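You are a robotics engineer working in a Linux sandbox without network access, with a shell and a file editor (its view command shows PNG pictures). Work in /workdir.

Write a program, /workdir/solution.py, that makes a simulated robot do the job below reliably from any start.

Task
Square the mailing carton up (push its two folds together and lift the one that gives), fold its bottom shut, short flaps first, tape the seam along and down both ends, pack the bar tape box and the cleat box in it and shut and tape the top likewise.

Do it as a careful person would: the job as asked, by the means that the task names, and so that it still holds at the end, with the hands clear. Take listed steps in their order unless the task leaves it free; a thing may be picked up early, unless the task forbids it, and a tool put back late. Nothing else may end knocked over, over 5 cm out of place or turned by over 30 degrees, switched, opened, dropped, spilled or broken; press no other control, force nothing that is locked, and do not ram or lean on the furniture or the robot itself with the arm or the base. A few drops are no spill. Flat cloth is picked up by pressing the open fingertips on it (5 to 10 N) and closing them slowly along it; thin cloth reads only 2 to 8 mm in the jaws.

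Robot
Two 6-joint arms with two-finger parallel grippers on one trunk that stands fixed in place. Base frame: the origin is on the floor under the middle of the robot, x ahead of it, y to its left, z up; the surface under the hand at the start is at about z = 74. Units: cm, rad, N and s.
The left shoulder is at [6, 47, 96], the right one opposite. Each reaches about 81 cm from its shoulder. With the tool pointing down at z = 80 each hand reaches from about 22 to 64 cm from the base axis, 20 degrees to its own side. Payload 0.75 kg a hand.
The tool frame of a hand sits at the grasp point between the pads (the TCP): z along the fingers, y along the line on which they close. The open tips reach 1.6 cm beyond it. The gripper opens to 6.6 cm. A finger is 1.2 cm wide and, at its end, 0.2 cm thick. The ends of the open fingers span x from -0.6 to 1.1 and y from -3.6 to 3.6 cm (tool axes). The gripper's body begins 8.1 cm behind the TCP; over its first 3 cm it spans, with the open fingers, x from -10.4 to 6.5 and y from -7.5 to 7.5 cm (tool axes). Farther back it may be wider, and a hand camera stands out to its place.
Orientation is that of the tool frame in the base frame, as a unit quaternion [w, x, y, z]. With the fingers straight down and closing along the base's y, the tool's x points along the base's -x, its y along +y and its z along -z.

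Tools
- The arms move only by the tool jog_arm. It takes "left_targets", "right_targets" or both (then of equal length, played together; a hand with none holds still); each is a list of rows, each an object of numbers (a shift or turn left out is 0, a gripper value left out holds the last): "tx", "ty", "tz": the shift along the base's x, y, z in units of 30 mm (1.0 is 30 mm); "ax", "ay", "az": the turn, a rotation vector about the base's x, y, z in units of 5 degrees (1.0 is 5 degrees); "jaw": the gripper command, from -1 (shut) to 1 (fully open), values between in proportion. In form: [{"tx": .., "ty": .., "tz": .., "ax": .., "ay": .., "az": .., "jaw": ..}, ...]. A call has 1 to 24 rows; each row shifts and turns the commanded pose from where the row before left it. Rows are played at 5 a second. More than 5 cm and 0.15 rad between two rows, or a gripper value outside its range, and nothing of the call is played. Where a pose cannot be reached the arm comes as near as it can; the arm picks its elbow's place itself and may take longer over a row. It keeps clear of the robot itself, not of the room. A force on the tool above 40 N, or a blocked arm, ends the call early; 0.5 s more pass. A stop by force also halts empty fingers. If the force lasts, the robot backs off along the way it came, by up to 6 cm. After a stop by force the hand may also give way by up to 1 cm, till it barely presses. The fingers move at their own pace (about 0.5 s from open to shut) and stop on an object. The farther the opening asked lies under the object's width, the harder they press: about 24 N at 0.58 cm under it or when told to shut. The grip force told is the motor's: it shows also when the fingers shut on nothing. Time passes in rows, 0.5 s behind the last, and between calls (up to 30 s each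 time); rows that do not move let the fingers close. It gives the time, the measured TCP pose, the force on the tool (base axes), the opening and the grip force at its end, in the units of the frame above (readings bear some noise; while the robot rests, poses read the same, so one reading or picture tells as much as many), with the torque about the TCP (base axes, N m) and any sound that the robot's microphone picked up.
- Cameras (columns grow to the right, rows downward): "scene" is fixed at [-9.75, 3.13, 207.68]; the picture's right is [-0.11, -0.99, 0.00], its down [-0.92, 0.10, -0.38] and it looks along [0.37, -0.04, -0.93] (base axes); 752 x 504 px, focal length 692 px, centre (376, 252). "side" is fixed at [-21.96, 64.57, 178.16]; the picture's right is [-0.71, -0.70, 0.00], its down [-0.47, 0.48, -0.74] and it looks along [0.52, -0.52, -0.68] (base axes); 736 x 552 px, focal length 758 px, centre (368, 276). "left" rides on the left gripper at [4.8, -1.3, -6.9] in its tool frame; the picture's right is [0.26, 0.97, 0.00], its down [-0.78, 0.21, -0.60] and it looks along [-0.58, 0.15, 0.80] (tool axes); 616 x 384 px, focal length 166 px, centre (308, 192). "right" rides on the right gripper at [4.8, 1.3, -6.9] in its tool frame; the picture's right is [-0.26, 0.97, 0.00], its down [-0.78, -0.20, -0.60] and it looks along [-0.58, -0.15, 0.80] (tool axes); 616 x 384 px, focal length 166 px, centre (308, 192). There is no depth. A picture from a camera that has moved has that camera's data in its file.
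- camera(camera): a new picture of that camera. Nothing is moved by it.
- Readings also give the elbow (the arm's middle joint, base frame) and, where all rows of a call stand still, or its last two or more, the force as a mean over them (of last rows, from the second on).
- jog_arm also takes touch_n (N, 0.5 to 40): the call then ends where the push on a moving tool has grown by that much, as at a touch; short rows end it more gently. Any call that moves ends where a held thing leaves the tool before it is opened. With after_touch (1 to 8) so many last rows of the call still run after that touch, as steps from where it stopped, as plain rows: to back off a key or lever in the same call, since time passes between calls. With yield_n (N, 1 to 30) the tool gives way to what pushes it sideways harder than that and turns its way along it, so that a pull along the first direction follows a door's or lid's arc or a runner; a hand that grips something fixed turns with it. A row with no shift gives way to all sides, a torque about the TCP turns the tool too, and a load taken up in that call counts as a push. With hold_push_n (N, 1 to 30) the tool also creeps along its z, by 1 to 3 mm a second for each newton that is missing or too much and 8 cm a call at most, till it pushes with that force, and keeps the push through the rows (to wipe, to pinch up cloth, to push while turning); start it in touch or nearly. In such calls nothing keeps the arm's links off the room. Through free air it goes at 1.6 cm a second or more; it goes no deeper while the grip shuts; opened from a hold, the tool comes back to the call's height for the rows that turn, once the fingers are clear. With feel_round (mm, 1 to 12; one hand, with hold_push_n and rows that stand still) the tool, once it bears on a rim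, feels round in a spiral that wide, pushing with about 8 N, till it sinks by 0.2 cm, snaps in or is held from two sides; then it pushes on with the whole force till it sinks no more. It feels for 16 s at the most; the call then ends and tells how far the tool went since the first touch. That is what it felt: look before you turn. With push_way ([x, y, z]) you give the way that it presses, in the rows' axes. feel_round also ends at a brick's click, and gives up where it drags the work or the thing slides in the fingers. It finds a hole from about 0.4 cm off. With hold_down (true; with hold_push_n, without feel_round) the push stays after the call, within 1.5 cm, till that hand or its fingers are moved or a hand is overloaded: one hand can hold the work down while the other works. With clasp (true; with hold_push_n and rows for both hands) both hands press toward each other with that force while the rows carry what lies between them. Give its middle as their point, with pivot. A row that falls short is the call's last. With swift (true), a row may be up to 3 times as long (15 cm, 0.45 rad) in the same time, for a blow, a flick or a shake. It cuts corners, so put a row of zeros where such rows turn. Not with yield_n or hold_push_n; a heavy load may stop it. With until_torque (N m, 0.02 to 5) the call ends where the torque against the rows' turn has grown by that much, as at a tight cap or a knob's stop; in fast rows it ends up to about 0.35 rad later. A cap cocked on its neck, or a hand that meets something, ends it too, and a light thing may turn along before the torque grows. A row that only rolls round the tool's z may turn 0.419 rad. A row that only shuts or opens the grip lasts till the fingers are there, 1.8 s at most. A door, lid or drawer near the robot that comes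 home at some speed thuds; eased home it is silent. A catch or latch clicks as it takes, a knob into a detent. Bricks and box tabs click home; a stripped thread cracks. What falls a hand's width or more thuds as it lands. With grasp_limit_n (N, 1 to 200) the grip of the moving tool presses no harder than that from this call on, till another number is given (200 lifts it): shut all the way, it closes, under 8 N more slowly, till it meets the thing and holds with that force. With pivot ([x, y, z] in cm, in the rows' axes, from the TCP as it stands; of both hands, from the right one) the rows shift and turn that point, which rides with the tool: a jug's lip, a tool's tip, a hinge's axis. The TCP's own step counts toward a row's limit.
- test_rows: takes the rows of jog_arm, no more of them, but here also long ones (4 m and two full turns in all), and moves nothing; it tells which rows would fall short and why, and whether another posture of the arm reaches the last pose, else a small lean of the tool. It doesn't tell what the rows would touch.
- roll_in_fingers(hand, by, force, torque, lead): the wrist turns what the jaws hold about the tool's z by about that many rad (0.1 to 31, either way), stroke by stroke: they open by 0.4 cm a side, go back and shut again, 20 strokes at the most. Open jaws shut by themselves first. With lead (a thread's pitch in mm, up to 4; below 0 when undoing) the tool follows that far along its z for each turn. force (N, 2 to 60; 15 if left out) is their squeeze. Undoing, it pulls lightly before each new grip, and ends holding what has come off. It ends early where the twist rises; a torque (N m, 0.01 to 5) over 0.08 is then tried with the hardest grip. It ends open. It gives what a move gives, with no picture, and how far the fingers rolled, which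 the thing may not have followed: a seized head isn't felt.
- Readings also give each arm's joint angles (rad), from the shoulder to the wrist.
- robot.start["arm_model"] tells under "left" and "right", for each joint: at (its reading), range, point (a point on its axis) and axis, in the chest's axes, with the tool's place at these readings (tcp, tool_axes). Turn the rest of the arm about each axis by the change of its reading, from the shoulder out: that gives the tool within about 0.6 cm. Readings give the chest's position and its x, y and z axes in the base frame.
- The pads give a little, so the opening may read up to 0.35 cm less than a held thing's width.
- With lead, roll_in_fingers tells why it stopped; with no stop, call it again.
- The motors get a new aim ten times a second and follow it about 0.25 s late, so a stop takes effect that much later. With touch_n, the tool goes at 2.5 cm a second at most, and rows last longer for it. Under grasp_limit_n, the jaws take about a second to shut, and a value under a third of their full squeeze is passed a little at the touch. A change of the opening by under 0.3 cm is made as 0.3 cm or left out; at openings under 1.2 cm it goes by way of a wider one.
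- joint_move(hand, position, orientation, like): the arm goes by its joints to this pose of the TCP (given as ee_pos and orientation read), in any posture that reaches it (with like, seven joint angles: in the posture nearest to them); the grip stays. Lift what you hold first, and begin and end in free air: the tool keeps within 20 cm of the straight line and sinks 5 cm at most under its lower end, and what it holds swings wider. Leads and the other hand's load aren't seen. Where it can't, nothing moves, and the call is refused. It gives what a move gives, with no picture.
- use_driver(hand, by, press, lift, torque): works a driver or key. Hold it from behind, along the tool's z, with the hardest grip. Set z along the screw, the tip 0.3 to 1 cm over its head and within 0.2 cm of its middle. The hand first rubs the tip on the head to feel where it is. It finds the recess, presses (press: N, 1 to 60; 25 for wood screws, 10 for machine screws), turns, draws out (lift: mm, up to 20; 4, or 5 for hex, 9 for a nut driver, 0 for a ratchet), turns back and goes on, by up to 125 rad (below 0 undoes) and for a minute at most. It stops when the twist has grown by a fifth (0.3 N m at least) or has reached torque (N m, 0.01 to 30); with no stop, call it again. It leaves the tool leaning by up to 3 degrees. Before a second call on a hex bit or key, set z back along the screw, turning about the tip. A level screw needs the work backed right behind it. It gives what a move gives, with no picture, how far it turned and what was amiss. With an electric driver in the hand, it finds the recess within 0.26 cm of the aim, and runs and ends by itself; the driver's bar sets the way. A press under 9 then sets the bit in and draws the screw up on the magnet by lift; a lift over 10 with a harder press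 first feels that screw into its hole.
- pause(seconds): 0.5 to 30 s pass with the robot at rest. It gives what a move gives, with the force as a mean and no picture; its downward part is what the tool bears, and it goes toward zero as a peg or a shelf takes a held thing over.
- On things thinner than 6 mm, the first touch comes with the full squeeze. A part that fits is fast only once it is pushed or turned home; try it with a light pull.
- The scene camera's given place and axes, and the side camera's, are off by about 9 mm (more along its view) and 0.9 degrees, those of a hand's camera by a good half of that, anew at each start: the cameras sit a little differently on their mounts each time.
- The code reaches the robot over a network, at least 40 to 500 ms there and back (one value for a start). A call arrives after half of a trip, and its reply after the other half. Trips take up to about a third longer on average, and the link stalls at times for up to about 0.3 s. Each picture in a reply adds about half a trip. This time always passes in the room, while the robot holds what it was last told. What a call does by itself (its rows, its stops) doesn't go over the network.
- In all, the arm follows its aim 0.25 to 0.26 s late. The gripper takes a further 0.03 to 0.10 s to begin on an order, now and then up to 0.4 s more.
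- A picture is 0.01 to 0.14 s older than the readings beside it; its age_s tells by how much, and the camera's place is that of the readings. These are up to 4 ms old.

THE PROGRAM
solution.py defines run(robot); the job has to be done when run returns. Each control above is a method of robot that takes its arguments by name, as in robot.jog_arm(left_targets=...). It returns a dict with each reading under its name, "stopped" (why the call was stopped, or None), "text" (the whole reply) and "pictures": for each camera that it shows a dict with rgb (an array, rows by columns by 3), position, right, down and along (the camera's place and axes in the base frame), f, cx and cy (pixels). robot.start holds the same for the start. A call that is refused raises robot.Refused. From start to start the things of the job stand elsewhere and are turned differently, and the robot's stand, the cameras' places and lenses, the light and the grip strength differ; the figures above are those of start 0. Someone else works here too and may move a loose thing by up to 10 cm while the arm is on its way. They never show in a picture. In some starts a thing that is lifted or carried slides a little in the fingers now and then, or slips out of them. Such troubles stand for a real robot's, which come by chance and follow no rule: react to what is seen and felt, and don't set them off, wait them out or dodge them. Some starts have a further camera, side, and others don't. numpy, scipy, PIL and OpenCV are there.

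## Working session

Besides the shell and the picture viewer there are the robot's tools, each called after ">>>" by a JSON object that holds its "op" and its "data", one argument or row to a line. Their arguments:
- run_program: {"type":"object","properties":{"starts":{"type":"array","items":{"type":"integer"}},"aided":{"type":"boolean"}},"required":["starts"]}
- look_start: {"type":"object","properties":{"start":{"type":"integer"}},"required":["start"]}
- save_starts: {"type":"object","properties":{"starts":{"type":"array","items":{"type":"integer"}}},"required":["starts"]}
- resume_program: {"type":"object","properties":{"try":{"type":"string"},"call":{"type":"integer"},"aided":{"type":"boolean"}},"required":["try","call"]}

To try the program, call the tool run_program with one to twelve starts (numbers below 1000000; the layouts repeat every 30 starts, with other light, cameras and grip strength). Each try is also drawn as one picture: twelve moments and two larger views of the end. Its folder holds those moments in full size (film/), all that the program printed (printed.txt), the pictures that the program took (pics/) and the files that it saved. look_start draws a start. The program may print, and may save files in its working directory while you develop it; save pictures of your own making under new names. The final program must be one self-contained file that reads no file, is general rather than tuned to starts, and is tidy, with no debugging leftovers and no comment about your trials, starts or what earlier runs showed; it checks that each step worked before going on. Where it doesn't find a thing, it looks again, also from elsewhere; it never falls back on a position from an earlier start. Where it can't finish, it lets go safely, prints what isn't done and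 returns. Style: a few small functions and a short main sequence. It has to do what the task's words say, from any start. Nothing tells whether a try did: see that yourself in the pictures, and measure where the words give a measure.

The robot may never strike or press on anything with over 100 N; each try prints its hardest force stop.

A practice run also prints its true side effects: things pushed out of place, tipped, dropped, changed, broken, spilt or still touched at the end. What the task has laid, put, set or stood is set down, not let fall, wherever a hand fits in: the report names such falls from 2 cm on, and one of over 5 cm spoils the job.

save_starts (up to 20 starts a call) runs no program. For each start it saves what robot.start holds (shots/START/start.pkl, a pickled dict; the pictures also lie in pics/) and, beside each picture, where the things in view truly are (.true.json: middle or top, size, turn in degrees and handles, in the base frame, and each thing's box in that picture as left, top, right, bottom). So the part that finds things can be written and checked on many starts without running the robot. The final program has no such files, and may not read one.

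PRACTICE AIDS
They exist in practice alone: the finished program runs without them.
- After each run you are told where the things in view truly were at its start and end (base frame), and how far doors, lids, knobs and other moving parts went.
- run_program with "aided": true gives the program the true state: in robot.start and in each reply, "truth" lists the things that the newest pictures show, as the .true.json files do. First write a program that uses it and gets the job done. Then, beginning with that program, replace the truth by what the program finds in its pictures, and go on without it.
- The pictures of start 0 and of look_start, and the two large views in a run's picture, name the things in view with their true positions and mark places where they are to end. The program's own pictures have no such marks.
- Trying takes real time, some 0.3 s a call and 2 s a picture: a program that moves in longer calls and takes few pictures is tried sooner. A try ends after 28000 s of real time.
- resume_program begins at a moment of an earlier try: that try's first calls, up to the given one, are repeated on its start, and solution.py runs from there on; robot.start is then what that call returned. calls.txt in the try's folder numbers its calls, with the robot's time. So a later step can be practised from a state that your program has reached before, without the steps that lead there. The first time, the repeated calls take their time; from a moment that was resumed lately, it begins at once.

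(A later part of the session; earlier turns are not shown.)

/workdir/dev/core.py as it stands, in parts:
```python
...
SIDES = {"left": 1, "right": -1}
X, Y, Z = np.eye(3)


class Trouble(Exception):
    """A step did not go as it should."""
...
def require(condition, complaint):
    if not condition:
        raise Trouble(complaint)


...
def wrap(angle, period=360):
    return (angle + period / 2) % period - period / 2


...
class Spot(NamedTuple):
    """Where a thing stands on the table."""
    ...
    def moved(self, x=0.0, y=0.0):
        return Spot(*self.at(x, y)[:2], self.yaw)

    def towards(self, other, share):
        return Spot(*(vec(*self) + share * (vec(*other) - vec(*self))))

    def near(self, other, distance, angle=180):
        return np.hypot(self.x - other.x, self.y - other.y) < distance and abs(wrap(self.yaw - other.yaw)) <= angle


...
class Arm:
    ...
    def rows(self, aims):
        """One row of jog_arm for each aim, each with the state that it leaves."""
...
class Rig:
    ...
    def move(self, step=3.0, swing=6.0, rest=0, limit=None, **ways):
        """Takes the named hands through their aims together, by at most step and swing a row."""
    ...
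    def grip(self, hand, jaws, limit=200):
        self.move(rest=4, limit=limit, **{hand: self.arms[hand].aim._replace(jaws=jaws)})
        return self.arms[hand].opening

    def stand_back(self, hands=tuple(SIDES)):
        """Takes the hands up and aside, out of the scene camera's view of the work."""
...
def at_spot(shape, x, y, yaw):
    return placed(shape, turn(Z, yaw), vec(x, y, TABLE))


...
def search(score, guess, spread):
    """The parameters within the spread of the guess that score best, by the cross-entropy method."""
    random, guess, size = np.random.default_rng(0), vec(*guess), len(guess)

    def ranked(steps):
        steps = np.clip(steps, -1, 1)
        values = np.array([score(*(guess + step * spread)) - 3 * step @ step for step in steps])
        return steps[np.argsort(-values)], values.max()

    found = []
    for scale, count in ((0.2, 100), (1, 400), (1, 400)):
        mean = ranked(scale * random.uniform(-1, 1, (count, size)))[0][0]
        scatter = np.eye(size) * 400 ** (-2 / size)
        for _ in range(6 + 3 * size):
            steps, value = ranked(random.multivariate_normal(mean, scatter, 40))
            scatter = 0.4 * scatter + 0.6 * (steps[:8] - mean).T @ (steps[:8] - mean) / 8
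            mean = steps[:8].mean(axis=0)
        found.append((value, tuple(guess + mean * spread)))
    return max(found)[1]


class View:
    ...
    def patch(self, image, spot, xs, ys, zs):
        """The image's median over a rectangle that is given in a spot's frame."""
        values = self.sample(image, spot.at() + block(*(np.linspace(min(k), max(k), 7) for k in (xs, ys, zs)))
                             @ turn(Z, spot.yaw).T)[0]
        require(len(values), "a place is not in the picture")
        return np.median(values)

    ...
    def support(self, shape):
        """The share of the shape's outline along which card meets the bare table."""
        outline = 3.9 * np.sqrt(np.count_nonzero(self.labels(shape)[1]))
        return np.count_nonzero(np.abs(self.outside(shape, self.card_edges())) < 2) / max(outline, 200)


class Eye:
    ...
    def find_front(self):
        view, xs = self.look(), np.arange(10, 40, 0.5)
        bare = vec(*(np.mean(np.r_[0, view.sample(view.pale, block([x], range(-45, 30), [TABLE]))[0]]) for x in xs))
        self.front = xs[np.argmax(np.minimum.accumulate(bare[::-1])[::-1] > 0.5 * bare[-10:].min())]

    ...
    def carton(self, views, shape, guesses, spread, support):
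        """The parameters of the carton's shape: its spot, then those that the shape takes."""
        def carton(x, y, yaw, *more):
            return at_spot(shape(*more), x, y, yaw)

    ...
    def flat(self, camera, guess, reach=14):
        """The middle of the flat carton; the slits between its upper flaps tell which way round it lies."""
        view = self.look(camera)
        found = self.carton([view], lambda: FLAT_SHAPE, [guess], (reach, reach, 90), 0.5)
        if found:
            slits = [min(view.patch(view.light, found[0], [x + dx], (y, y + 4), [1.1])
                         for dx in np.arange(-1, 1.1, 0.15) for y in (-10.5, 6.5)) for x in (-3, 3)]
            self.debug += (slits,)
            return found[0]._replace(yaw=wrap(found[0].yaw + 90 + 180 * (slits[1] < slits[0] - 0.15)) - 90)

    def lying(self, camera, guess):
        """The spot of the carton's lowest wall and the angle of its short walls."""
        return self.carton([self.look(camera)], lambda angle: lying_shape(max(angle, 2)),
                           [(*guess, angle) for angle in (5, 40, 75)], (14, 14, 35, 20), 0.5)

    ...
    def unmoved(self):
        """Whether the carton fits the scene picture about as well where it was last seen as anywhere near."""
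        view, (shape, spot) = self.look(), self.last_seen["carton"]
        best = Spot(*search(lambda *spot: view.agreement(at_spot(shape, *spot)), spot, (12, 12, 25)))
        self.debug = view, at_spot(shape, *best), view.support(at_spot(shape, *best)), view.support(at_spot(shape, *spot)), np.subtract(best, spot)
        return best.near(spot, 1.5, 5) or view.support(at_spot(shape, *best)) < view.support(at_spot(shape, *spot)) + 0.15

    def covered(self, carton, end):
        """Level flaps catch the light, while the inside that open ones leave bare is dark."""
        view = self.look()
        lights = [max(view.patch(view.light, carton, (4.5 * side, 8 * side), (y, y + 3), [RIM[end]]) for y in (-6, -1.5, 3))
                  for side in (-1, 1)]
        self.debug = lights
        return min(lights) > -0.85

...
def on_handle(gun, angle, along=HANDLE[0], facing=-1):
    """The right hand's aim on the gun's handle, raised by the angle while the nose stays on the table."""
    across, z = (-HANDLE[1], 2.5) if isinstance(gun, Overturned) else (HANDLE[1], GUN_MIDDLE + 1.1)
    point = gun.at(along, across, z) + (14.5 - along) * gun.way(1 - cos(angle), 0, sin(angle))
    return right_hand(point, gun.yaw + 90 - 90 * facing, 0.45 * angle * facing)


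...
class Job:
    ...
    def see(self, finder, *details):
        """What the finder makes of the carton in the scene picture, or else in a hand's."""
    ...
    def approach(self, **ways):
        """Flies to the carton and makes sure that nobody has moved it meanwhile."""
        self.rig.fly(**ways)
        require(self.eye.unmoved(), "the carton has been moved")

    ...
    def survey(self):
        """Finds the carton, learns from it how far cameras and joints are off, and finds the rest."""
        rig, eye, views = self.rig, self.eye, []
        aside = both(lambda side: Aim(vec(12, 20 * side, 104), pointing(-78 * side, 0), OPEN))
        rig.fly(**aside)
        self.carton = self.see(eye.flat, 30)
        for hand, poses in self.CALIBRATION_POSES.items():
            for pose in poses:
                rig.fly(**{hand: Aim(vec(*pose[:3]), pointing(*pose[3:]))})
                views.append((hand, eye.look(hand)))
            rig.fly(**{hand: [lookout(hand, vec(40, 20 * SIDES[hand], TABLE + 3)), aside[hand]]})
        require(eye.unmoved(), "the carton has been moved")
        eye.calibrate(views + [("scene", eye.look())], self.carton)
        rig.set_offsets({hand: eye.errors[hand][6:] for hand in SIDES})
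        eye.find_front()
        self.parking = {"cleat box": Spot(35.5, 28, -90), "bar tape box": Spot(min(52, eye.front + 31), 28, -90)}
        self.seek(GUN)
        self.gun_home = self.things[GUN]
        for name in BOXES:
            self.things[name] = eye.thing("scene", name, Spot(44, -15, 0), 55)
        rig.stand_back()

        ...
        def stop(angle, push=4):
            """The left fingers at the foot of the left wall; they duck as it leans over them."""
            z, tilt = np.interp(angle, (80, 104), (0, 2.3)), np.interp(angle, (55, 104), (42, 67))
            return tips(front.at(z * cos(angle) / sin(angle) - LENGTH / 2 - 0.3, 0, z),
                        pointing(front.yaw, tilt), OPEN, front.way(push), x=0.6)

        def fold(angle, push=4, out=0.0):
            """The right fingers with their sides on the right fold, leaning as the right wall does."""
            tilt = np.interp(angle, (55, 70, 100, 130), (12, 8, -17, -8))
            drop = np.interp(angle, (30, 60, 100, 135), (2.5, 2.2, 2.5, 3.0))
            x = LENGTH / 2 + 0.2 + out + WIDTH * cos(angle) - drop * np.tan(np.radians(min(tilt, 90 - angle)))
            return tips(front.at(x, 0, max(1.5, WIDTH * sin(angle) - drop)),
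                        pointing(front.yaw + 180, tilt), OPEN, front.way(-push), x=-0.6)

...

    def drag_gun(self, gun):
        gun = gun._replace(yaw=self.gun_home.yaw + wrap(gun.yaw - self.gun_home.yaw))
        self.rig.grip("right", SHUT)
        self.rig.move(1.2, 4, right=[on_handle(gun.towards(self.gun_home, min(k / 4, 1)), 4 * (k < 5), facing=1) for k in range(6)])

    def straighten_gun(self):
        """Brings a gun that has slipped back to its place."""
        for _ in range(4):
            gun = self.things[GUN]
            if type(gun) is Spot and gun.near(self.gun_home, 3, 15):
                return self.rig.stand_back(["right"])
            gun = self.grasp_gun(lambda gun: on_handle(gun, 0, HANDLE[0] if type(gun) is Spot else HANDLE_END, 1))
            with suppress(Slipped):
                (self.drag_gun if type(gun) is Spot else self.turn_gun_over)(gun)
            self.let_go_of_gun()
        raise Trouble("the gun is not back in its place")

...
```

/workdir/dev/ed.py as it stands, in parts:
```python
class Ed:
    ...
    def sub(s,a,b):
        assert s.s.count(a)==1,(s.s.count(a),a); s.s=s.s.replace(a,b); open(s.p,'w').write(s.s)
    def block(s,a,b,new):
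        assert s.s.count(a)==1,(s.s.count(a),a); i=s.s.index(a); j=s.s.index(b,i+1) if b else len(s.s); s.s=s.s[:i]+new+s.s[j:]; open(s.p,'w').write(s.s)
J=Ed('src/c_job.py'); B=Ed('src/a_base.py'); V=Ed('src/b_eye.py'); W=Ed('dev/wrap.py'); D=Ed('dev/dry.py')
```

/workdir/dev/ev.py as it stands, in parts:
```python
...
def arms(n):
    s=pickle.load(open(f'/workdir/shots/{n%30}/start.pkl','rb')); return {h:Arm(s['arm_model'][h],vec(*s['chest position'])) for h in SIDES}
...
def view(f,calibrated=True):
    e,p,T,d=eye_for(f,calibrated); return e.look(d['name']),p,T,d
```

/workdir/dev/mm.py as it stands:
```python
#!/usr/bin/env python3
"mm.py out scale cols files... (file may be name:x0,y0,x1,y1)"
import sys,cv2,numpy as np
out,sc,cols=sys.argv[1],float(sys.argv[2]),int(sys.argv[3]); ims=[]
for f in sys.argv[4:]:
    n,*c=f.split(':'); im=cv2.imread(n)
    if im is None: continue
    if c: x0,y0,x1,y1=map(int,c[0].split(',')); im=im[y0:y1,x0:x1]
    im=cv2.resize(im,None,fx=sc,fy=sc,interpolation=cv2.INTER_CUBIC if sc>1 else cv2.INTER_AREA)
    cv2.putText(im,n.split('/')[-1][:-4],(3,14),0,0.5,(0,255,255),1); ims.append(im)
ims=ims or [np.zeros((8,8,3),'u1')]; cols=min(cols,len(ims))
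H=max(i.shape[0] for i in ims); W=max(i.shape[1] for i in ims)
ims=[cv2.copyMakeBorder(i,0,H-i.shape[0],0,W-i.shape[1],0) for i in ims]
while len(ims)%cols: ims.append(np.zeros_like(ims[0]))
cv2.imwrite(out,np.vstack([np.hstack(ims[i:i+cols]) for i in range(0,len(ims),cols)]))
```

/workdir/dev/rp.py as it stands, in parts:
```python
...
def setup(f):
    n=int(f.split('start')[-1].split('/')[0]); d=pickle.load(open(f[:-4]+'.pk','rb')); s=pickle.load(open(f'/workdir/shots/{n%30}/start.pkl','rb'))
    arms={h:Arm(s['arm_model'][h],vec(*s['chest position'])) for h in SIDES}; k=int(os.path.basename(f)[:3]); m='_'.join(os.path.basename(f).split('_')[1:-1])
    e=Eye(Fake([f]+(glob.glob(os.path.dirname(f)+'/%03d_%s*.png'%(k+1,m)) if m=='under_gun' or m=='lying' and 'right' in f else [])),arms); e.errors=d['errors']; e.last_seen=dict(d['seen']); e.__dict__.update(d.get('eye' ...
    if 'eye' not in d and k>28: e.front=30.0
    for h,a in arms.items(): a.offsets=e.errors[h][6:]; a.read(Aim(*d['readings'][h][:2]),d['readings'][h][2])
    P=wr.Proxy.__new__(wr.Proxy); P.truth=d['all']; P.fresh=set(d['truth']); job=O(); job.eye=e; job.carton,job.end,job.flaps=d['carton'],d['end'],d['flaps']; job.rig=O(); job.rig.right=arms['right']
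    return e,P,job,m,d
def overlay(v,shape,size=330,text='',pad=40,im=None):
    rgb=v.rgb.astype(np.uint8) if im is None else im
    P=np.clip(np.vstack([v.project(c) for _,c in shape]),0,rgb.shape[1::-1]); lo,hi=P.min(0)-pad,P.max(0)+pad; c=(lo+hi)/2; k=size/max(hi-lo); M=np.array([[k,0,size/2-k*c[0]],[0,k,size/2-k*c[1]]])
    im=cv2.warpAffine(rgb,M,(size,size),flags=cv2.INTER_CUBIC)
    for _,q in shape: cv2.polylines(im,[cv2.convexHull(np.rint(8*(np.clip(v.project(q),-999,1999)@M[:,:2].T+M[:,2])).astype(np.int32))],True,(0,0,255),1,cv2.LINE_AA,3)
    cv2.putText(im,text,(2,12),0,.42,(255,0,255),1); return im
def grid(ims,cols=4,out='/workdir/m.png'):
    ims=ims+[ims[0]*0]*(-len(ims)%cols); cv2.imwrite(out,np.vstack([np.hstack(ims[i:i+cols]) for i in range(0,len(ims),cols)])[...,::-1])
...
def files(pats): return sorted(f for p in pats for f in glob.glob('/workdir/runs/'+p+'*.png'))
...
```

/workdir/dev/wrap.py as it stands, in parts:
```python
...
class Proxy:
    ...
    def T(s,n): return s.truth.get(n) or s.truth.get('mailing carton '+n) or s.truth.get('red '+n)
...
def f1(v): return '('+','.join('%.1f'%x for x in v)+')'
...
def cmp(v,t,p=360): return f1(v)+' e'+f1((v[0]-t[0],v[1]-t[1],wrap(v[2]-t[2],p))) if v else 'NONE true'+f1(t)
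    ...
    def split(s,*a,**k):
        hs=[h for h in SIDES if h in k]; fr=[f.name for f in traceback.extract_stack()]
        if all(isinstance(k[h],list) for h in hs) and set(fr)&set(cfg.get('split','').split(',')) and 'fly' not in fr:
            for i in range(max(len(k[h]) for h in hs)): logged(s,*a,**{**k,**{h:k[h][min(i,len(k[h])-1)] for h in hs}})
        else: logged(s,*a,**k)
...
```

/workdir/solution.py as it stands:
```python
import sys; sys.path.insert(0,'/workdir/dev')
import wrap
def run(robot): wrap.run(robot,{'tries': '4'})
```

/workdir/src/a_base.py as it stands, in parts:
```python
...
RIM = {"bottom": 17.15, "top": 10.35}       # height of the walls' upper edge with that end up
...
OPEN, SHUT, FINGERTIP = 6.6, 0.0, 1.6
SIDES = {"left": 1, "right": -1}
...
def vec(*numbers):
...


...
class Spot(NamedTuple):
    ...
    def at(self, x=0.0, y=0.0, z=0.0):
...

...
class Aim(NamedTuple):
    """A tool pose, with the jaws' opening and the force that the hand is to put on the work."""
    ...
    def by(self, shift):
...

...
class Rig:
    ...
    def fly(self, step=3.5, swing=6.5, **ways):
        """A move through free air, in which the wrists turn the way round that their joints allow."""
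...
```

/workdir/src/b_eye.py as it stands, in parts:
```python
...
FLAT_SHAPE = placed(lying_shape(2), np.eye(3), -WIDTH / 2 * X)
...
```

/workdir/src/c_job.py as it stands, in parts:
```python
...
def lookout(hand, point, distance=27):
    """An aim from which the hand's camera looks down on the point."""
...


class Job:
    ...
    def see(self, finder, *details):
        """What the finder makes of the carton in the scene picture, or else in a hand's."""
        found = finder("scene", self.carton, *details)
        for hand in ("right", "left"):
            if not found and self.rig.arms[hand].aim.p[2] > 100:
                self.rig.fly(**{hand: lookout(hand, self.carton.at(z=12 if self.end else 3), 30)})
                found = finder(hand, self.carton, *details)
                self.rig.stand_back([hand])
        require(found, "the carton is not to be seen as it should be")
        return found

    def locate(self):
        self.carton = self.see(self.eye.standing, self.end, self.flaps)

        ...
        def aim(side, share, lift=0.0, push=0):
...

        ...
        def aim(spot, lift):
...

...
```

View /workdir/m.png

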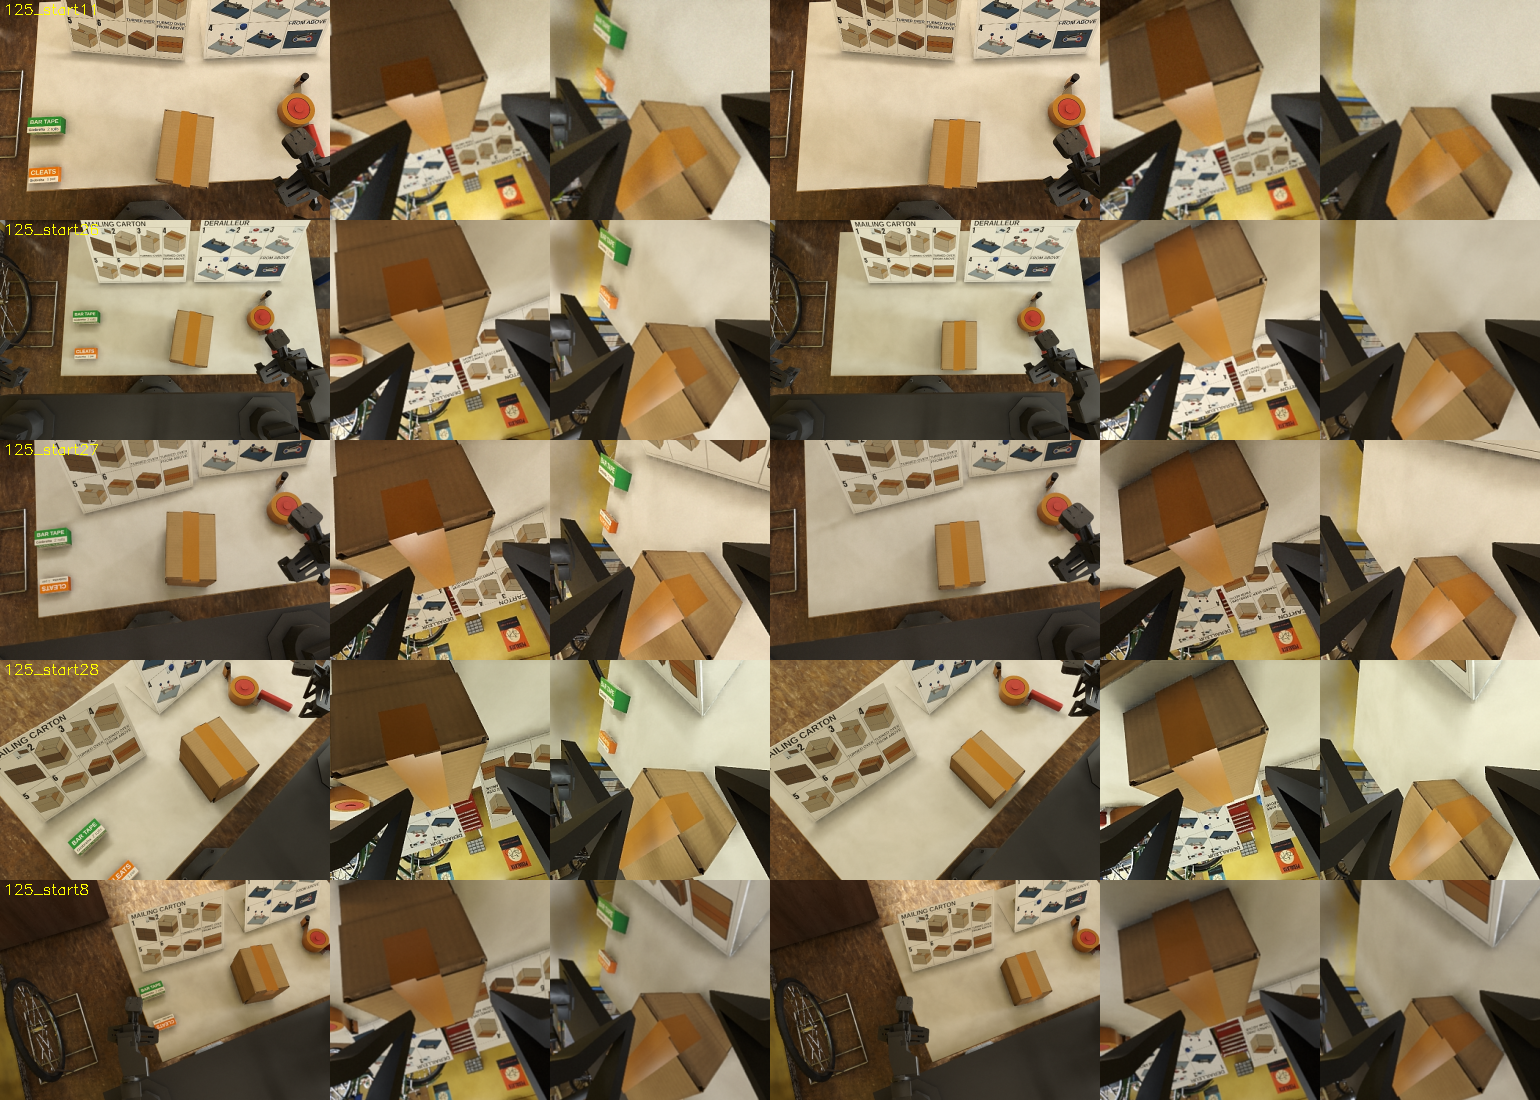

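```bash
cd /workdir && ls runs/125_start29 | head -30; python3 dev/mm.py m2.png 0.9 2 runs/125_start29/002_flat_scene.png runs/125_start29/004_flat_right.png; cat dev/rp.py
```

```text
002_flat_scene.pk
002_flat_scene.png
004_flat_right.pk
004_flat_right.png
005_trouble_scene.pk
005_trouble_scene.png
014_flat_scene.pk
014_flat_scene.png
016_flat_right.pk
016_flat_right.png
017_trouble_scene.pk
017_trouble_scene.png
026_flat_scene.pk
026_flat_scene.png
028_flat_right.pk
028_flat_right.png
029_trouble_scene.pk
029_trouble_scene.png
038_flat_scene.pk
038_flat_scene.png
040_flat_right.pk
040_flat_right.png
041_trouble_scene.pk
041_trouble_scene.png
calls.txt
ck_survey.n
ck_survey.pkl
film
film.png
log.txt
"replay of saved Eye calls: rp.py [-v] glob... (prints the result and the error; -v draws m.png)"
import sys,os,glob,pickle,cv2,time; sys.path.insert(0,'/workdir/dev'); os.system('/workdir/dev/build')
import numpy as np,core,wrap as wr
from core import *
class Fake:
    Refused=Exception
    def __init__(s,fs): s.fs=list(fs)
    def camera(s,camera):
        f=s.fs.pop(0) if len(s.fs)>1 else s.fs[0]; d=pickle.load(open(f[:-4]+'.pk','rb')); return {'pictures':{camera:dict(d['cam'],rgb=cv2.imread(f)[...,::-1].copy())}}
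class O: pass
def setup(f):
    n=int(f.split('start')[-1].split('/')[0]); d=pickle.load(open(f[:-4]+'.pk','rb')); s=pickle.load(open(f'/workdir/shots/{n%30}/start.pkl','rb'))
    arms={h:Arm(s['arm_model'][h],vec(*s['chest position'])) for h in SIDES}; k=int(os.path.basename(f)[:3]); m='_'.join(os.path.basename(f).split('_')[1:-1])
    e=Eye(Fake([f]+(glob.glob(os.path.dirname(f)+'/%03d_%s*.png'%(k+1,m)) if m=='under_gun' or m=='lying' and 'right' in f else [])),arms); e.errors=d['errors']; e.last_seen=dict(d['seen']); e.__dict__.update(d.get('eye',{}))
    if 'eye' not in d and k>28: e.front=30.0
    for h,a in arms.items(): a.offsets=e.errors[h][6:]; a.read(Aim(*d['readings'][h][:2]),d['readings'][h][2])
    P=wr.Proxy.__new__(wr.Proxy); P.truth=d['all']; P.fresh=set(d['truth']); job=O(); job.eye=e; job.carton,job.end,job.flaps=d['carton'],d['end'],d['flaps']; job.rig=O(); job.rig.right=arms['right']
    return e,P,job,m,d
def overlay(v,shape,size=330,text='',pad=40,im=None):
    rgb=v.rgb.astype(np.uint8) if im is None else im
    P=np.clip(np.vstack([v.project(c) for _,c in shape]),0,rgb.shape[1::-1]); lo,hi=P.min(0)-pad,P.max(0)+pad; c=(lo+hi)/2; k=size/max(hi-lo); M=np.array([[k,0,size/2-k*c[0]],[0,k,size/2-k*c[1]]])
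    im=cv2.warpAffine(rgb,M,(size,size),flags=cv2.INTER_CUBIC)
    for _,q in shape: cv2.polylines(im,[cv2.convexHull(np.rint(8*(np.clip(v.project(q),-999,1999)@M[:,:2].T+M[:,2])).astype(np.int32))],True,(0,0,255),1,cv2.LINE_AA,3)
    cv2.putText(im,text,(2,12),0,.42,(255,0,255),1); return im
def grid(ims,cols=4,out='/workdir/m.png'):
    ims=ims+[ims[0]*0]*(-len(ims)%cols); cv2.imwrite(out,np.vstack([np.hstack(ims[i:i+cols]) for i in range(0,len(ims),cols)])[...,::-1])
def replay(f):
    e,P,job,m,d=setup(f); v=None
    try: v=getattr(e,m)(*d['args'])
    except Trouble as t: print(t)
    return e,m,v,wr.report(P,job,m,d['args'],v)
def files(pats): return sorted(f for p in pats for f in glob.glob('/workdir/runs/'+p+'*.png'))
if __name__=='__main__':
    ims=[]
    for f in files([a for a in sys.argv[1:] if a[0]!='-']):
        m='_'.join(os.path.basename(f).split('_')[1:-1])
        if not hasattr(Eye,m) or (m=='under_gun' and 'right' in f): continue
        t=time.time(); e,m,v,text=replay(f); tag=f.split('/')[-2][:3]+'/'+os.path.basename(f)[:-4]; print(tag,text,'%.1fs'%(time.time()-t))
        if '-v' in sys.argv and isinstance(getattr(e,'debug',None),tuple) and isinstance(e.debug[0],View): ims.append(overlay(*e.debug[:2],text=tag))
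    if ims: grid(ims)
```

View /workdir/m2.png

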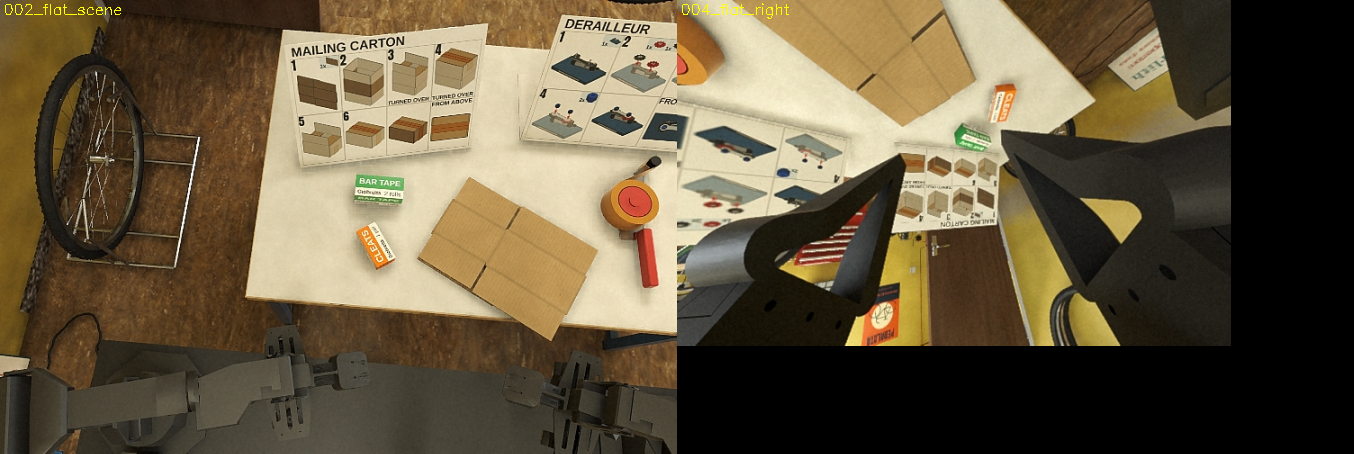

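```bash
cd /workdir && cat > /tmp/a.py <<'E'
import sys; sys.path.insert(0,'/workdir/dev')
from rp import *
ims=[]
for f in files(['125_start29/002','125_start29/004']):
    e,P,job,m,d=setup(f)
    try: v=e.flat(*d['args'])
    except Trouble as t: v=t
    print(v,e.debug[2:],d['args'],e.front,d['readings']['right'][0]); ims.append(overlay(*e.debug[:2],size=450,pad=120))
    vw=e.debug[0]; ims.append(overlay(*e.debug[:2],size=450,pad=120,im=np.dstack([np.uint8(np.clip(vw.evidence['card']*127+128,0,255))]*3)))
grid(ims)
E
python3 /tmp/a.py
```

```text
None (np.float64(0.47113007389645534), (np.float64(37.06191958742366), np.float64(-22.595147165183747), np.float64(-26.003545927724858))) ('scene', Spot(x=44, y=-10, yaw=-90), 30) 15.0 [ 12.28 -20.02 103.98]
a place is not in the picture (np.float64(0.99324877149611), (np.float64(44.39731774203899), np.float64(-24.706951351475457), np.float64(-119.5169353903571))) ('right', Spot(x=44, y=-10, yaw=-90), 30) 15.0 [ 35.86 -17.58 104.66]
```

View /workdir/m.png

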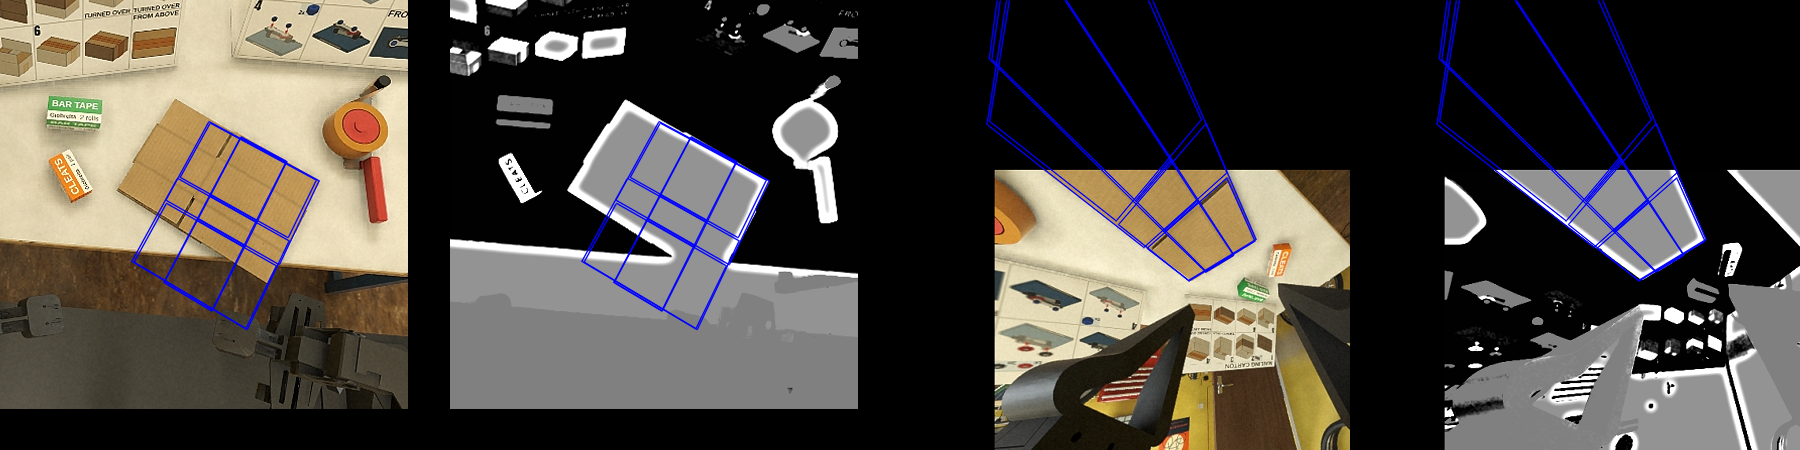

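```bash
cd /workdir && sed -n '/^== clear/,/TROUBLE/p' runs/125_start26/log.txt | cut -c1-200; grep -A4 TROUBLE runs/125_start26/log.txt | cut -c1-200; grep "^#\(3[5-9]\|40\) " runs/125_start26/moves.txt; echo;  sed -n '/^== bar/,/== short2/p' runs/125_start28/log.txt | cut -c1-200; grep "^#\(29[6-9]\|30[01]\) " runs/125_start28/moves.txt; cat dev/ed.py; python3 dev/mm.py m.png 0.7 3 runs/125_start26/03[68]_thing_left.png runs/125_start26/041_trouble_scene.png runs/125_start28/29[79]_thing_left.png runs/125_start28/302_trouble_scene.png
```

```text
== clear 34 t 98.1 real 127
   36 thing l cle q0.76 (37.3,12.2,-112.2) e(-0.1,-0.0,-1.2)
   38 thing l cle q0.70 (37.2,12.2,-112.3) e(-0.2,0.0,-1.3)
  TROUBLE 40 [('clear_table', 915), ('take_box', 895), ('require', 43)]
  TROUBLE 40 [('clear_table', 915), ('take_box', 895), ('require', 43)]
clear: the cleat box is not in the hand
   50 thing l cle q0.78 (30.9,4.5,-111.4) e(-0.3,-0.1,-1.4)
   53 thing l cle q0.75 (31.0,4.7,-111.2) e(-0.2,0.1,-1.2)
   55 thing l cle q0.71 (31.0,4.7,-111.2) e(-0.2,0.1,-1.2)
#35 reach_for:840 L [37.2 12.9 87.7] d[-0.1  0.4 -0.5] F[-6.  7. -0.] T[-0.07 -0.02  0.11] w6.59
#37 reach_for:840 L [37.2 12.1 82.3] d[-0.  -0.1  0.1] F[ 1. -0.  2.] T[0.07 0.02 0.07] w6.59
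#39 take_box:894 L [37.1 12.3 77.3] d[-0.1  0.1  0.1] F[ 2. -1.  3.] T[0.02 0.08 0.01] w6.59
#40 take_box:895 L [37.  12.4 76.9] d[-0.2  0.1 -0.3] F[0. 1. 2.] T[ 0.04  0.04 -0.07] w0.0

== bar 294 t 706.5 real 769
   295 standing q1.22 (40.2,-0.4,90.3) e(-0.0,0.8,0.3) w88 -0,-0,0,?
   297 thing l bar q0.74 (51.6,28.1,-90.3) e(-0.5,0.8,0.7)
   299 thing l bar q0.67 (50.9,27.8,-90.8) e(0.7,1.0,0.2)
  TROUBLE 301 [('<lambda>', 1361), ('pack_box', 1340), ('take_box', 895), ('require', 43)]
bar: the bar tape box is not in the hand
   310 standing q1.21 (40.2,-0.3,90.2) e(-0.0,0.9,0.2) w88 -0,-0,0,?
   312 thing l bar q0.75 (44.1,25.6,-90.7) e(-0.4,0.6,0.3)
   315 thing l bar q0.74 (44.1,25.5,-90.7) e(-0.4,0.5,0.3)
   317 thing l bar q0.68 (44.1,25.5,-90.9) e(-0.4,0.5,0.1)
   322 unmoved True 0.98,0.96 (0.1,-0.1,0.2)
   329 packed True -0.88,-0.72,-0.52,0.18,0.35,0.53,0.72 794 [41.1, -0.4, 77.1] 4 [42.0, -5.5, 76.2] 0
== short2 330 t 788.6 real 847
#296 reach_for:840 L [51.2 28.  88.5] d[-0.4  0.3 -1. ] F[-10.   3.  -1.] T[ 0.1  -0.04  0.05] w6.59
#298 reach_for:840 L [51.7 26.5 83.9] d[ 0.1 -0.   0.1] F[1. 0. 4.] T[0.06 0.11 0.02] w6.59
#300 take_box:894 L [51.  25.3 79.6] d[0.2 0.1 0.6] F[0. 1. 6.] T[ 0.05  0.16 -0.06] w6.59
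#301 take_box:895 L [50.6 25.2 79.1] d[-0.3 -0.   0. ] F[-0.  0.  2.] T[ 0.01  0.06 -0.05] w0.0
class Ed:
    def __init__(s,p): s.p='/workdir/'+p; s.s=open(s.p).read()
    def sub(s,a,b):
        assert s.s.count(a)==1,(s.s.count(a),a); s.s=s.s.replace(a,b); open(s.p,'w').write(s.s)
    def block(s,a,b,new):
        assert s.s.count(a)==1,(s.s.count(a),a); i=s.s.index(a); j=s.s.index(b,i+1) if b else len(s.s); s.s=s.s[:i]+new+s.s[j:]; open(s.p,'w').write(s.s)
J=Ed('src/c_job.py'); B=Ed('src/a_base.py'); V=Ed('src/b_eye.py'); W=Ed('dev/wrap.py'); D=Ed('dev/dry.py')
```

View /workdir/m.png

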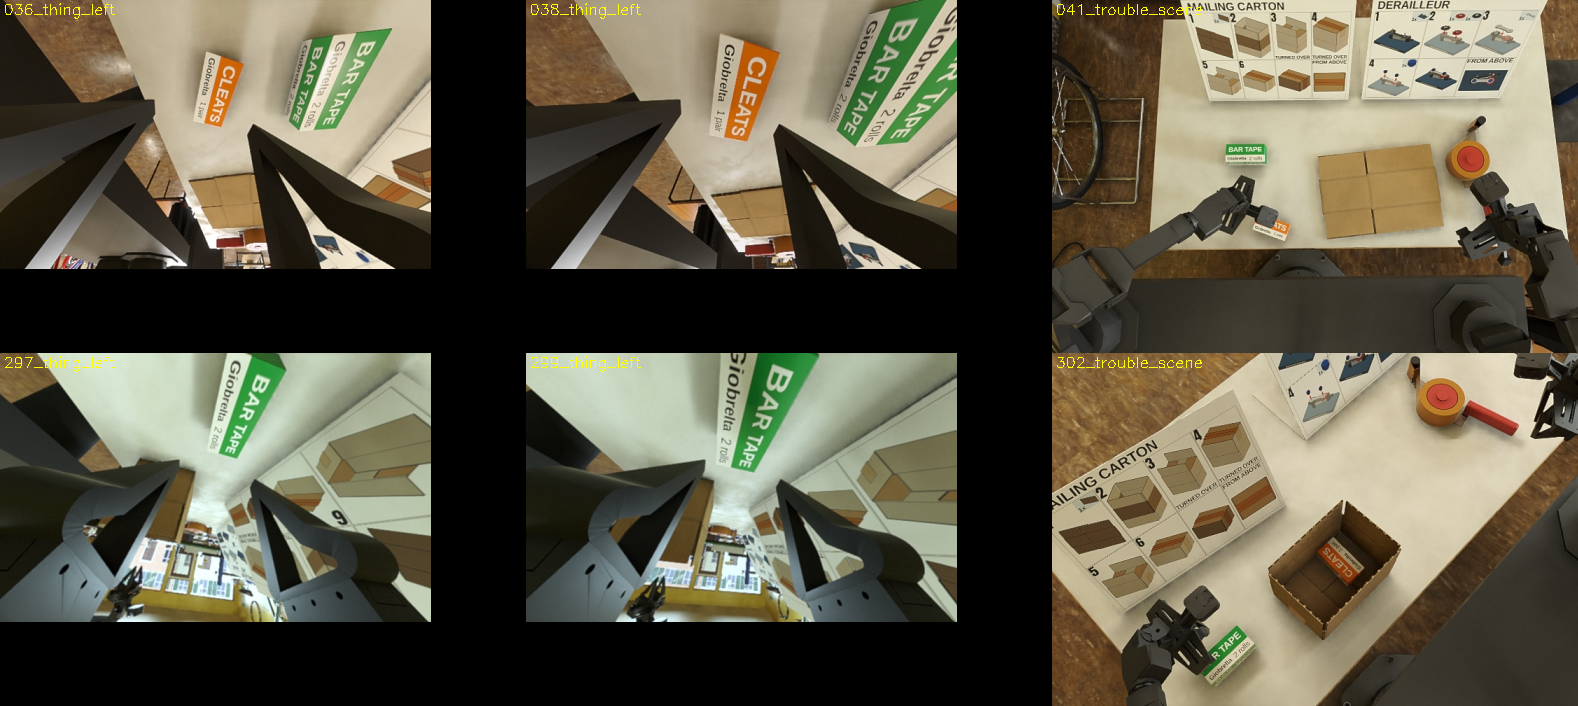

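```bash
cd /workdir && PYTHONPATH=dev python3 - <<'E'
from ed import *
V.sub('''    random, guess, size = np.random.default_rng(0), vec(*guess), len(guess)
''','''    guess, size = vec(*guess), len(guess)
''')
V.sub("scale * random.uniform","scale * RANDOM.uniform")
V.sub("ranked(random.multivariate_normal","ranked(RANDOM.multivariate_normal")
B.sub("X, Y, Z = np.eye(3)\n","X, Y, Z = np.eye(3)\nRANDOM = np.random.default_rng(0)\n")
V.sub('''        found = self.carton([view], lambda: FLAT_SHAPE, [guess], (reach, reach, 90), 0.5)
''','''        guesses = [guess._replace(yaw=guess.yaw + yaw) for yaw in (0, -60, 60)]
        found = self.carton([view], lambda: FLAT_SHAPE, guesses, (reach, reach, 45), 0.5)
''')
J.block('''        found = finder("scene", self.carton, *details)
''','''    def locate(self):''','''        for camera in ["scene"] + [hand for hand in ("right", "left") if self.rig.arms[hand].aim.p[2] > 100]:
            found, hands = None, {camera} & set(SIDES)
            with suppress(Trouble):
                self.rig.fly(**{hand: lookout(hand, self.carton.at(z=12 if self.end else 3), 30) for hand in hands})
                found = finder(camera, self.carton, *details)
            self.rig.stand_back(hands)
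            if found:
                return found
        raise Trouble("the carton is not to be seen as it should be")

''')
E
grep -n "def see" -A16 src/c_job.py
```

```text
63:    def see(self, finder, *details):
64-        """What the finder makes of the carton in the scene picture, or else in a hand's."""
65-        for camera in ["scene"] + [hand for hand in ("right", "left") if self.rig.arms[hand].aim.p[2] > 100]:
66-            found, hands = None, {camera} & set(SIDES)
67-            with suppress(Trouble):
68-                self.rig.fly(**{hand: lookout(hand, self.carton.at(z=12 if self.end else 3), 30) for hand in hands})
69-                found = finder(camera, self.carton, *details)
70-            self.rig.stand_back(hands)
71-            if found:
72-                return found
73-        raise Trouble("the carton is not to be seen as it should be")
74-
75-    def locate(self):
76-        self.carton = self.see(self.eye.standing, self.end, self.flaps)
77-
78-    def approach(self, **ways):
79-        """Flies to the carton and makes sure that nobody has moved it meanwhile."""
--
83:    def seek(self, name):
84-        """Finds a box or the gun anywhere on the table, in the end with the hand that is to take it."""
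85-        hand = "right" if name == GUN else "left"
86-        guess = self.eye.thing("scene", name, Spot(44, -15, 0), 55)
87-        for place in [guess] * bool(guess) + [Spot(44, y, 0) for y in {"left": (25, 5), "right": (-54, -35)}[hand]]:
88-            with suppress(Trouble):
89-                self.rig.fly(**{hand: lookout(hand, place.at())})
90-                self.things[name] = self.eye.thing(hand, name, place, 20)
91-            if self.things[name]:
92-                return
93-        raise Trouble(f"the {name} is not to be seen")
94-
95-    def reach_for(self, name, hand, grasp):
96-        """Comes down over a thing, looking again and again, and gives the aim to grasp it."""
97-        for _ in range(4):
98-            if not self.things[name]:
99-                self.rig.stand_back([hand])
```

```bash
cd /workdir && PYTHONPATH=dev python3 - <<'E'
from ed import *
J.block('''        for camera in ["scene"] + [hand''','''    def locate(self):''','''        found = finder("scene", self.carton, *details)
        for hand in ("right", "left"):
            if not found and self.rig.arms[hand].aim.p[2] > 100:
                with suppress(Trouble):
                    self.rig.fly(**{hand: lookout(hand, self.carton.at(z=10 if self.end else 3), 36)})
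                    found = finder(hand, self.carton, *details)
                self.rig.stand_back([hand])
        require(found, "the carton is not to be seen as it should be")
        return found

''')
J.sub('''        rig.fly(**aside)
        self.carton = self.see(eye.flat, 30)
''','''        rig.fly(**aside)
        eye.find_front()
        self.carton = self.see(eye.flat, 30)
''')
E
cat > /tmp/a.py <<'E'
import sys; sys.path.insert(0,'/workdir/dev')
from rp import *
seen=set()
for f in files(['1*/002_flat_scene'])[::-1]:
    n=f.split('start')[-1].split('/')[0]
    if n in seen: continue
    seen.add(n)
    e,P,job,m,d=setup(f); e.front=15; e.find_front(); out=[]
    t=P.T('mailing carton'); t=Spot(*t['centre'][:2],t['yaw']).moved(7) if t else None
    for k in range(3):
        t0=time.time(); v=e.flat(*d['args']); out.append((wr.cmp(v,t).split('e')[-1] if t else wr.f1(v))+' q%.2f'%e.debug[2] if v else 'NONE')
    print(n,e.front,*out,'%.1fs'%(time.time()-t0),flush=True)
E
timeout 570 python3 /tmp/a.py
```

```text
8 21.5 (0.9,0.4,-1.2) q0.99 (0.9,0.4,-1.2) q0.97 (0.9,0.5,-1.1) q0.94 3.9s
29 29.5 (43.6,-20.9,-118.7) q1.01 (43.7,-20.9,-118.9) q1.10 (43.7,-20.9,-119.3) q1.14 10.0s
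28 25.0 (-0.5,0.8,-0.8) q1.25 (-0.5,0.8,-0.7) q1.27 (-0.5,0.7,-0.6) q1.30 6.2s
27 26.5 (1.4,-0.3,0.0) q1.10 (1.4,-0.3,0.1) q1.08 (1.4,-0.3,0.1) q1.07 6.1s
26 24.5 (-0.8,0.2,0.1) q1.04 (-0.8,0.2,0.0) q1.04 (-0.8,0.2,0.2) q1.07 5.0s
11 30.0 (-0.3,-0.3,-0.3) q1.32 (-0.3,-0.3,-0.3) q1.32 (-0.3,-0.3,-0.3) q1.31 5.7s
25 30.0 (-0.0,1.3,0.4) q1.36 (-0.0,1.4,0.4) q1.36 (-0.0,1.4,0.4) q1.36 10.3s
24 24.5 (-1.0,1.0,-1.0) q1.27 (-1.0,0.9,-1.3) q1.28 (-1.0,0.9,-1.5) q1.28 5.4s
23 26.0 (1.0,-0.2,0.0) q1.37 (1.0,-0.2,0.0) q1.37 (1.0,-0.2,0.0) q1.37 9.6s
22 23.0 (42.5,-32.1,-114.9) q1.09 (42.5,-32.2,-115.3) q1.00 (42.5,-32.2,-115.2) q1.09 11.6s
19 31.5 (1.2,0.7,-0.6) q1.65 (1.2,0.7,-0.3) q1.66 (1.2,0.7,-0.6) q1.65 4.2s
17 25.5 (0.3,0.2,0.3) q1.01 (0.3,0.1,0.3) q1.02 (0.3,0.2,0.4) q1.02 6.1s
15 29.5 (-0.5,1.1,0.0) q1.04 (-0.5,1.1,0.1) q1.03 (-0.5,1.1,0.0) q1.03 5.0s
14 30.0 (0.0,-1.4,0.1) q0.86 (-0.1,-1.2,0.1) q0.79 (-0.1,-1.2,0.2) q0.96 4.9s
12 26.0 (0.2,2.1,-0.5) q0.63 (0.2,2.1,-0.6) q0.72 (0.2,2.1,-0.5) q0.69 11.4s
10 31.0 (51.2,-25.7,-118.4) q0.59 (51.2,-25.7,-118.6) q0.59 (51.3,-25.6,-118.7) q0.59 7.9s
7 24.0 (-1.3,0.7,-0.4) q1.32 (-1.3,0.8,-0.6) q1.33 (-1.3,0.8,-0.2) q1.32 6.0s
6 26.5 (46.5,-22.9,-90.8) q1.09 (46.5,-22.9,-90.7) q1.09 (46.4,-22.9,-90.7) q1.09 5.5s
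4 25.0 (-0.3,-0.8,0.4) q1.11 (-0.3,-0.8,0.4) q1.11 (-0.2,-0.8,0.3) q1.11 5.7s
3 23.5 (38.6,-25.9,-130.4) q0.84 (38.6,-25.9,-130.5) q0.75 (38.6,-25.9,-130.4) q0.85 12.0s
0 26.0 (0.4,0.9,0.5) q1.10 (0.3,0.9,0.6) q1.10 (0.3,0.9,0.6) q1.12 4.7s
60 25.0 (-0.3,1.2,0.5) q1.45 (-0.3,1.2,0.3) q1.44 (-0.3,1.2,0.6) q1.44 5.1s
5 27.5 (2.1,0.5,-1.3) q1.21 (2.1,0.5,-1.5) q1.21 (2.1,0.5,-1.5) q1.20 4.6s
2 25.5 (-0.4,1.7,-0.3) q1.04 (-0.4,1.7,-0.6) q1.12 (-0.4,1.7,-0.8) q1.16 10.7s
1 30.5 (0.2,-1.0,-0.5) q0.96 (0.1,-1.0,-0.2) q0.98 (0.1,-1.0,-0.2) q0.97 9.1s
9 27.0 (1.3,-0.4,-0.2) q1.24 (1.2,-0.4,-0.2) q1.25 (1.2,-0.4,-0.2) q1.24 10.3s
```

```bash
cd /workdir && dev/final >/dev/null; awk 'length>120{print FNR": "length": "$0}' solution.py; python3 -m pyflakes solution.py 2>&1 | head
```

```text
497: 121:         rays = np.dstack([columns - self.centre[0], rows - self.centre[1], np.full_like(self.light, self.f)]) @ self.axes
704: 122:         return best.near(spot, 1.5, 5) or view.support(at_spot(shape, *best)) < view.support(at_spot(shape, *spot)) + 0.15
709: 124:         lights = [max(view.patch(view.light, carton, (4.5 * side, 8 * side), (y, y + 3), [RIM[end]]) for y in (-6, -1.5, 3))
1012: 122:         rig.move(0.7, left=[stop(angle).by(table - 0.2 * Z) for angle in angles], right=[fold(angle) for angle in angles])
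1047: 124:             centre = lying.towards(goal, angle / 90).at(z=(tip @ (middle - edge))[2] + np.interp(angle, (40, 90), (0.6, 2)))
1169: 124:         self.rig.move(1.5, 4, rest=2, limit=11, right=[on_handle(self.gun_home, angle, along) for angle in (*angles, -0.8)])
1191: 132:         self.rig.move(1.2, 4, right=[on_handle(gun.towards(self.gun_home, min(k / 4, 1)), 4 * (k < 5), facing=1) for k in range(6)])
1306: 121:         self.approach(left=way((0, 14, 8), (0, 3, 3))["left"], right=way((0, 14, 8 + aside), (0, 3, 3 + aside))["right"])
python3.13: No module named pyflakes
```

```bash
cd /workdir && PYTHONPATH=dev python3 - <<'E'
from ed import *
V.sub('''        rays = np.dstack([columns - self.centre[0], rows - self.centre[1], np.full_like(self.light, self.f)]) @ self.axes
''','''        rays = np.dstack([columns - self.centre[0], rows - self.centre[1], np.full(rows.shape, self.f)]) @ self.axes
''')
V.block('''        self.debug = view, at_spot(shape, *best), view.support''','''    def covered''','''        there, here = (view.support(at_spot(shape, *place)) for place in (best, spot))
        self.debug = view, at_spot(shape, *best), there, here, np.subtract(best, spot)
        return best.near(spot, 1.5, 5) or there < here + 0.15

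''')
V.sub('''        lights = [max(view.patch(view.light, carton, (4.5 * side, 8 * side), (y, y + 3), [RIM[end]]) for y in (-6, -1.5, 3))
                  for side in (-1, 1)]
''','''        lights = [max(view.patch(view.light, carton, xs, (y, y + 3), [RIM[end]]) for y in (-6, -1.5, 3))
                  for xs in ((-8, -4.5), (4.5, 8))]
''')
J.sub('''        rig.move(0.7, left=[stop(angle).by(table - 0.2 * Z) for angle in angles], right=[fold(angle) for angle in angles])
''','''        rig.move(0.7, left=[stop(angle).by(table - 0.2 * Z) for angle in angles], right=list(map(fold, angles)))
''')
J.sub('''            centre = lying.towards(goal, angle / 90).at(z=(tip @ (middle - edge))[2] + np.interp(angle, (40, 90), (0.6, 2)))
            path.append(Aim(centre + tip @ (point - middle), tip @ R))
''','''            height = (tip @ (middle - edge))[2] + np.interp(angle, (40, 90), (0.6, 2))
            path.append(Aim(lying.towards(goal, angle / 90).at(z=height) + tip @ (point - middle), tip @ R))
''')
J.sub('''        self.rig.move(1.5, 4, rest=2, limit=11, right=[on_handle(self.gun_home, angle, along) for angle in (*angles, -0.8)])
''','''        way = [on_handle(self.gun_home, angle, along) for angle in (*angles, -0.8)]
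        self.rig.move(1.5, 4, rest=2, limit=11, right=way)
''')
J.block('''    def drag_gun(self, gun):''','''    def straighten_gun''','''    def drag_gun(self, gun):
        home = self.gun_home
        gun = gun._replace(yaw=home.yaw + wrap(gun.yaw - home.yaw))
        way = [on_handle(gun.towards(home, share), 4, facing=1) for share in np.linspace(0, 1, 5)]
        self.rig.grip("right", SHUT)
        self.rig.move(1.2, 4, right=way + [on_handle(home, 0, facing=1)])

''')
J.sub('''        self.approach(left=way((0, 14, 8), (0, 3, 3))["left"], right=way((0, 14, 8 + aside), (0, 3, 3 + aside))["right"])
''','''        self.approach(left=way((0, 14, 8), (0, 3, 3))["left"],
                      right=way((0, 14, 8 + aside), (0, 3, 3 + aside))["right"])
''')
E
sed -i 's/length>125/length>120/' dev/final; dev/final
```

```text
1383 solution.py
```

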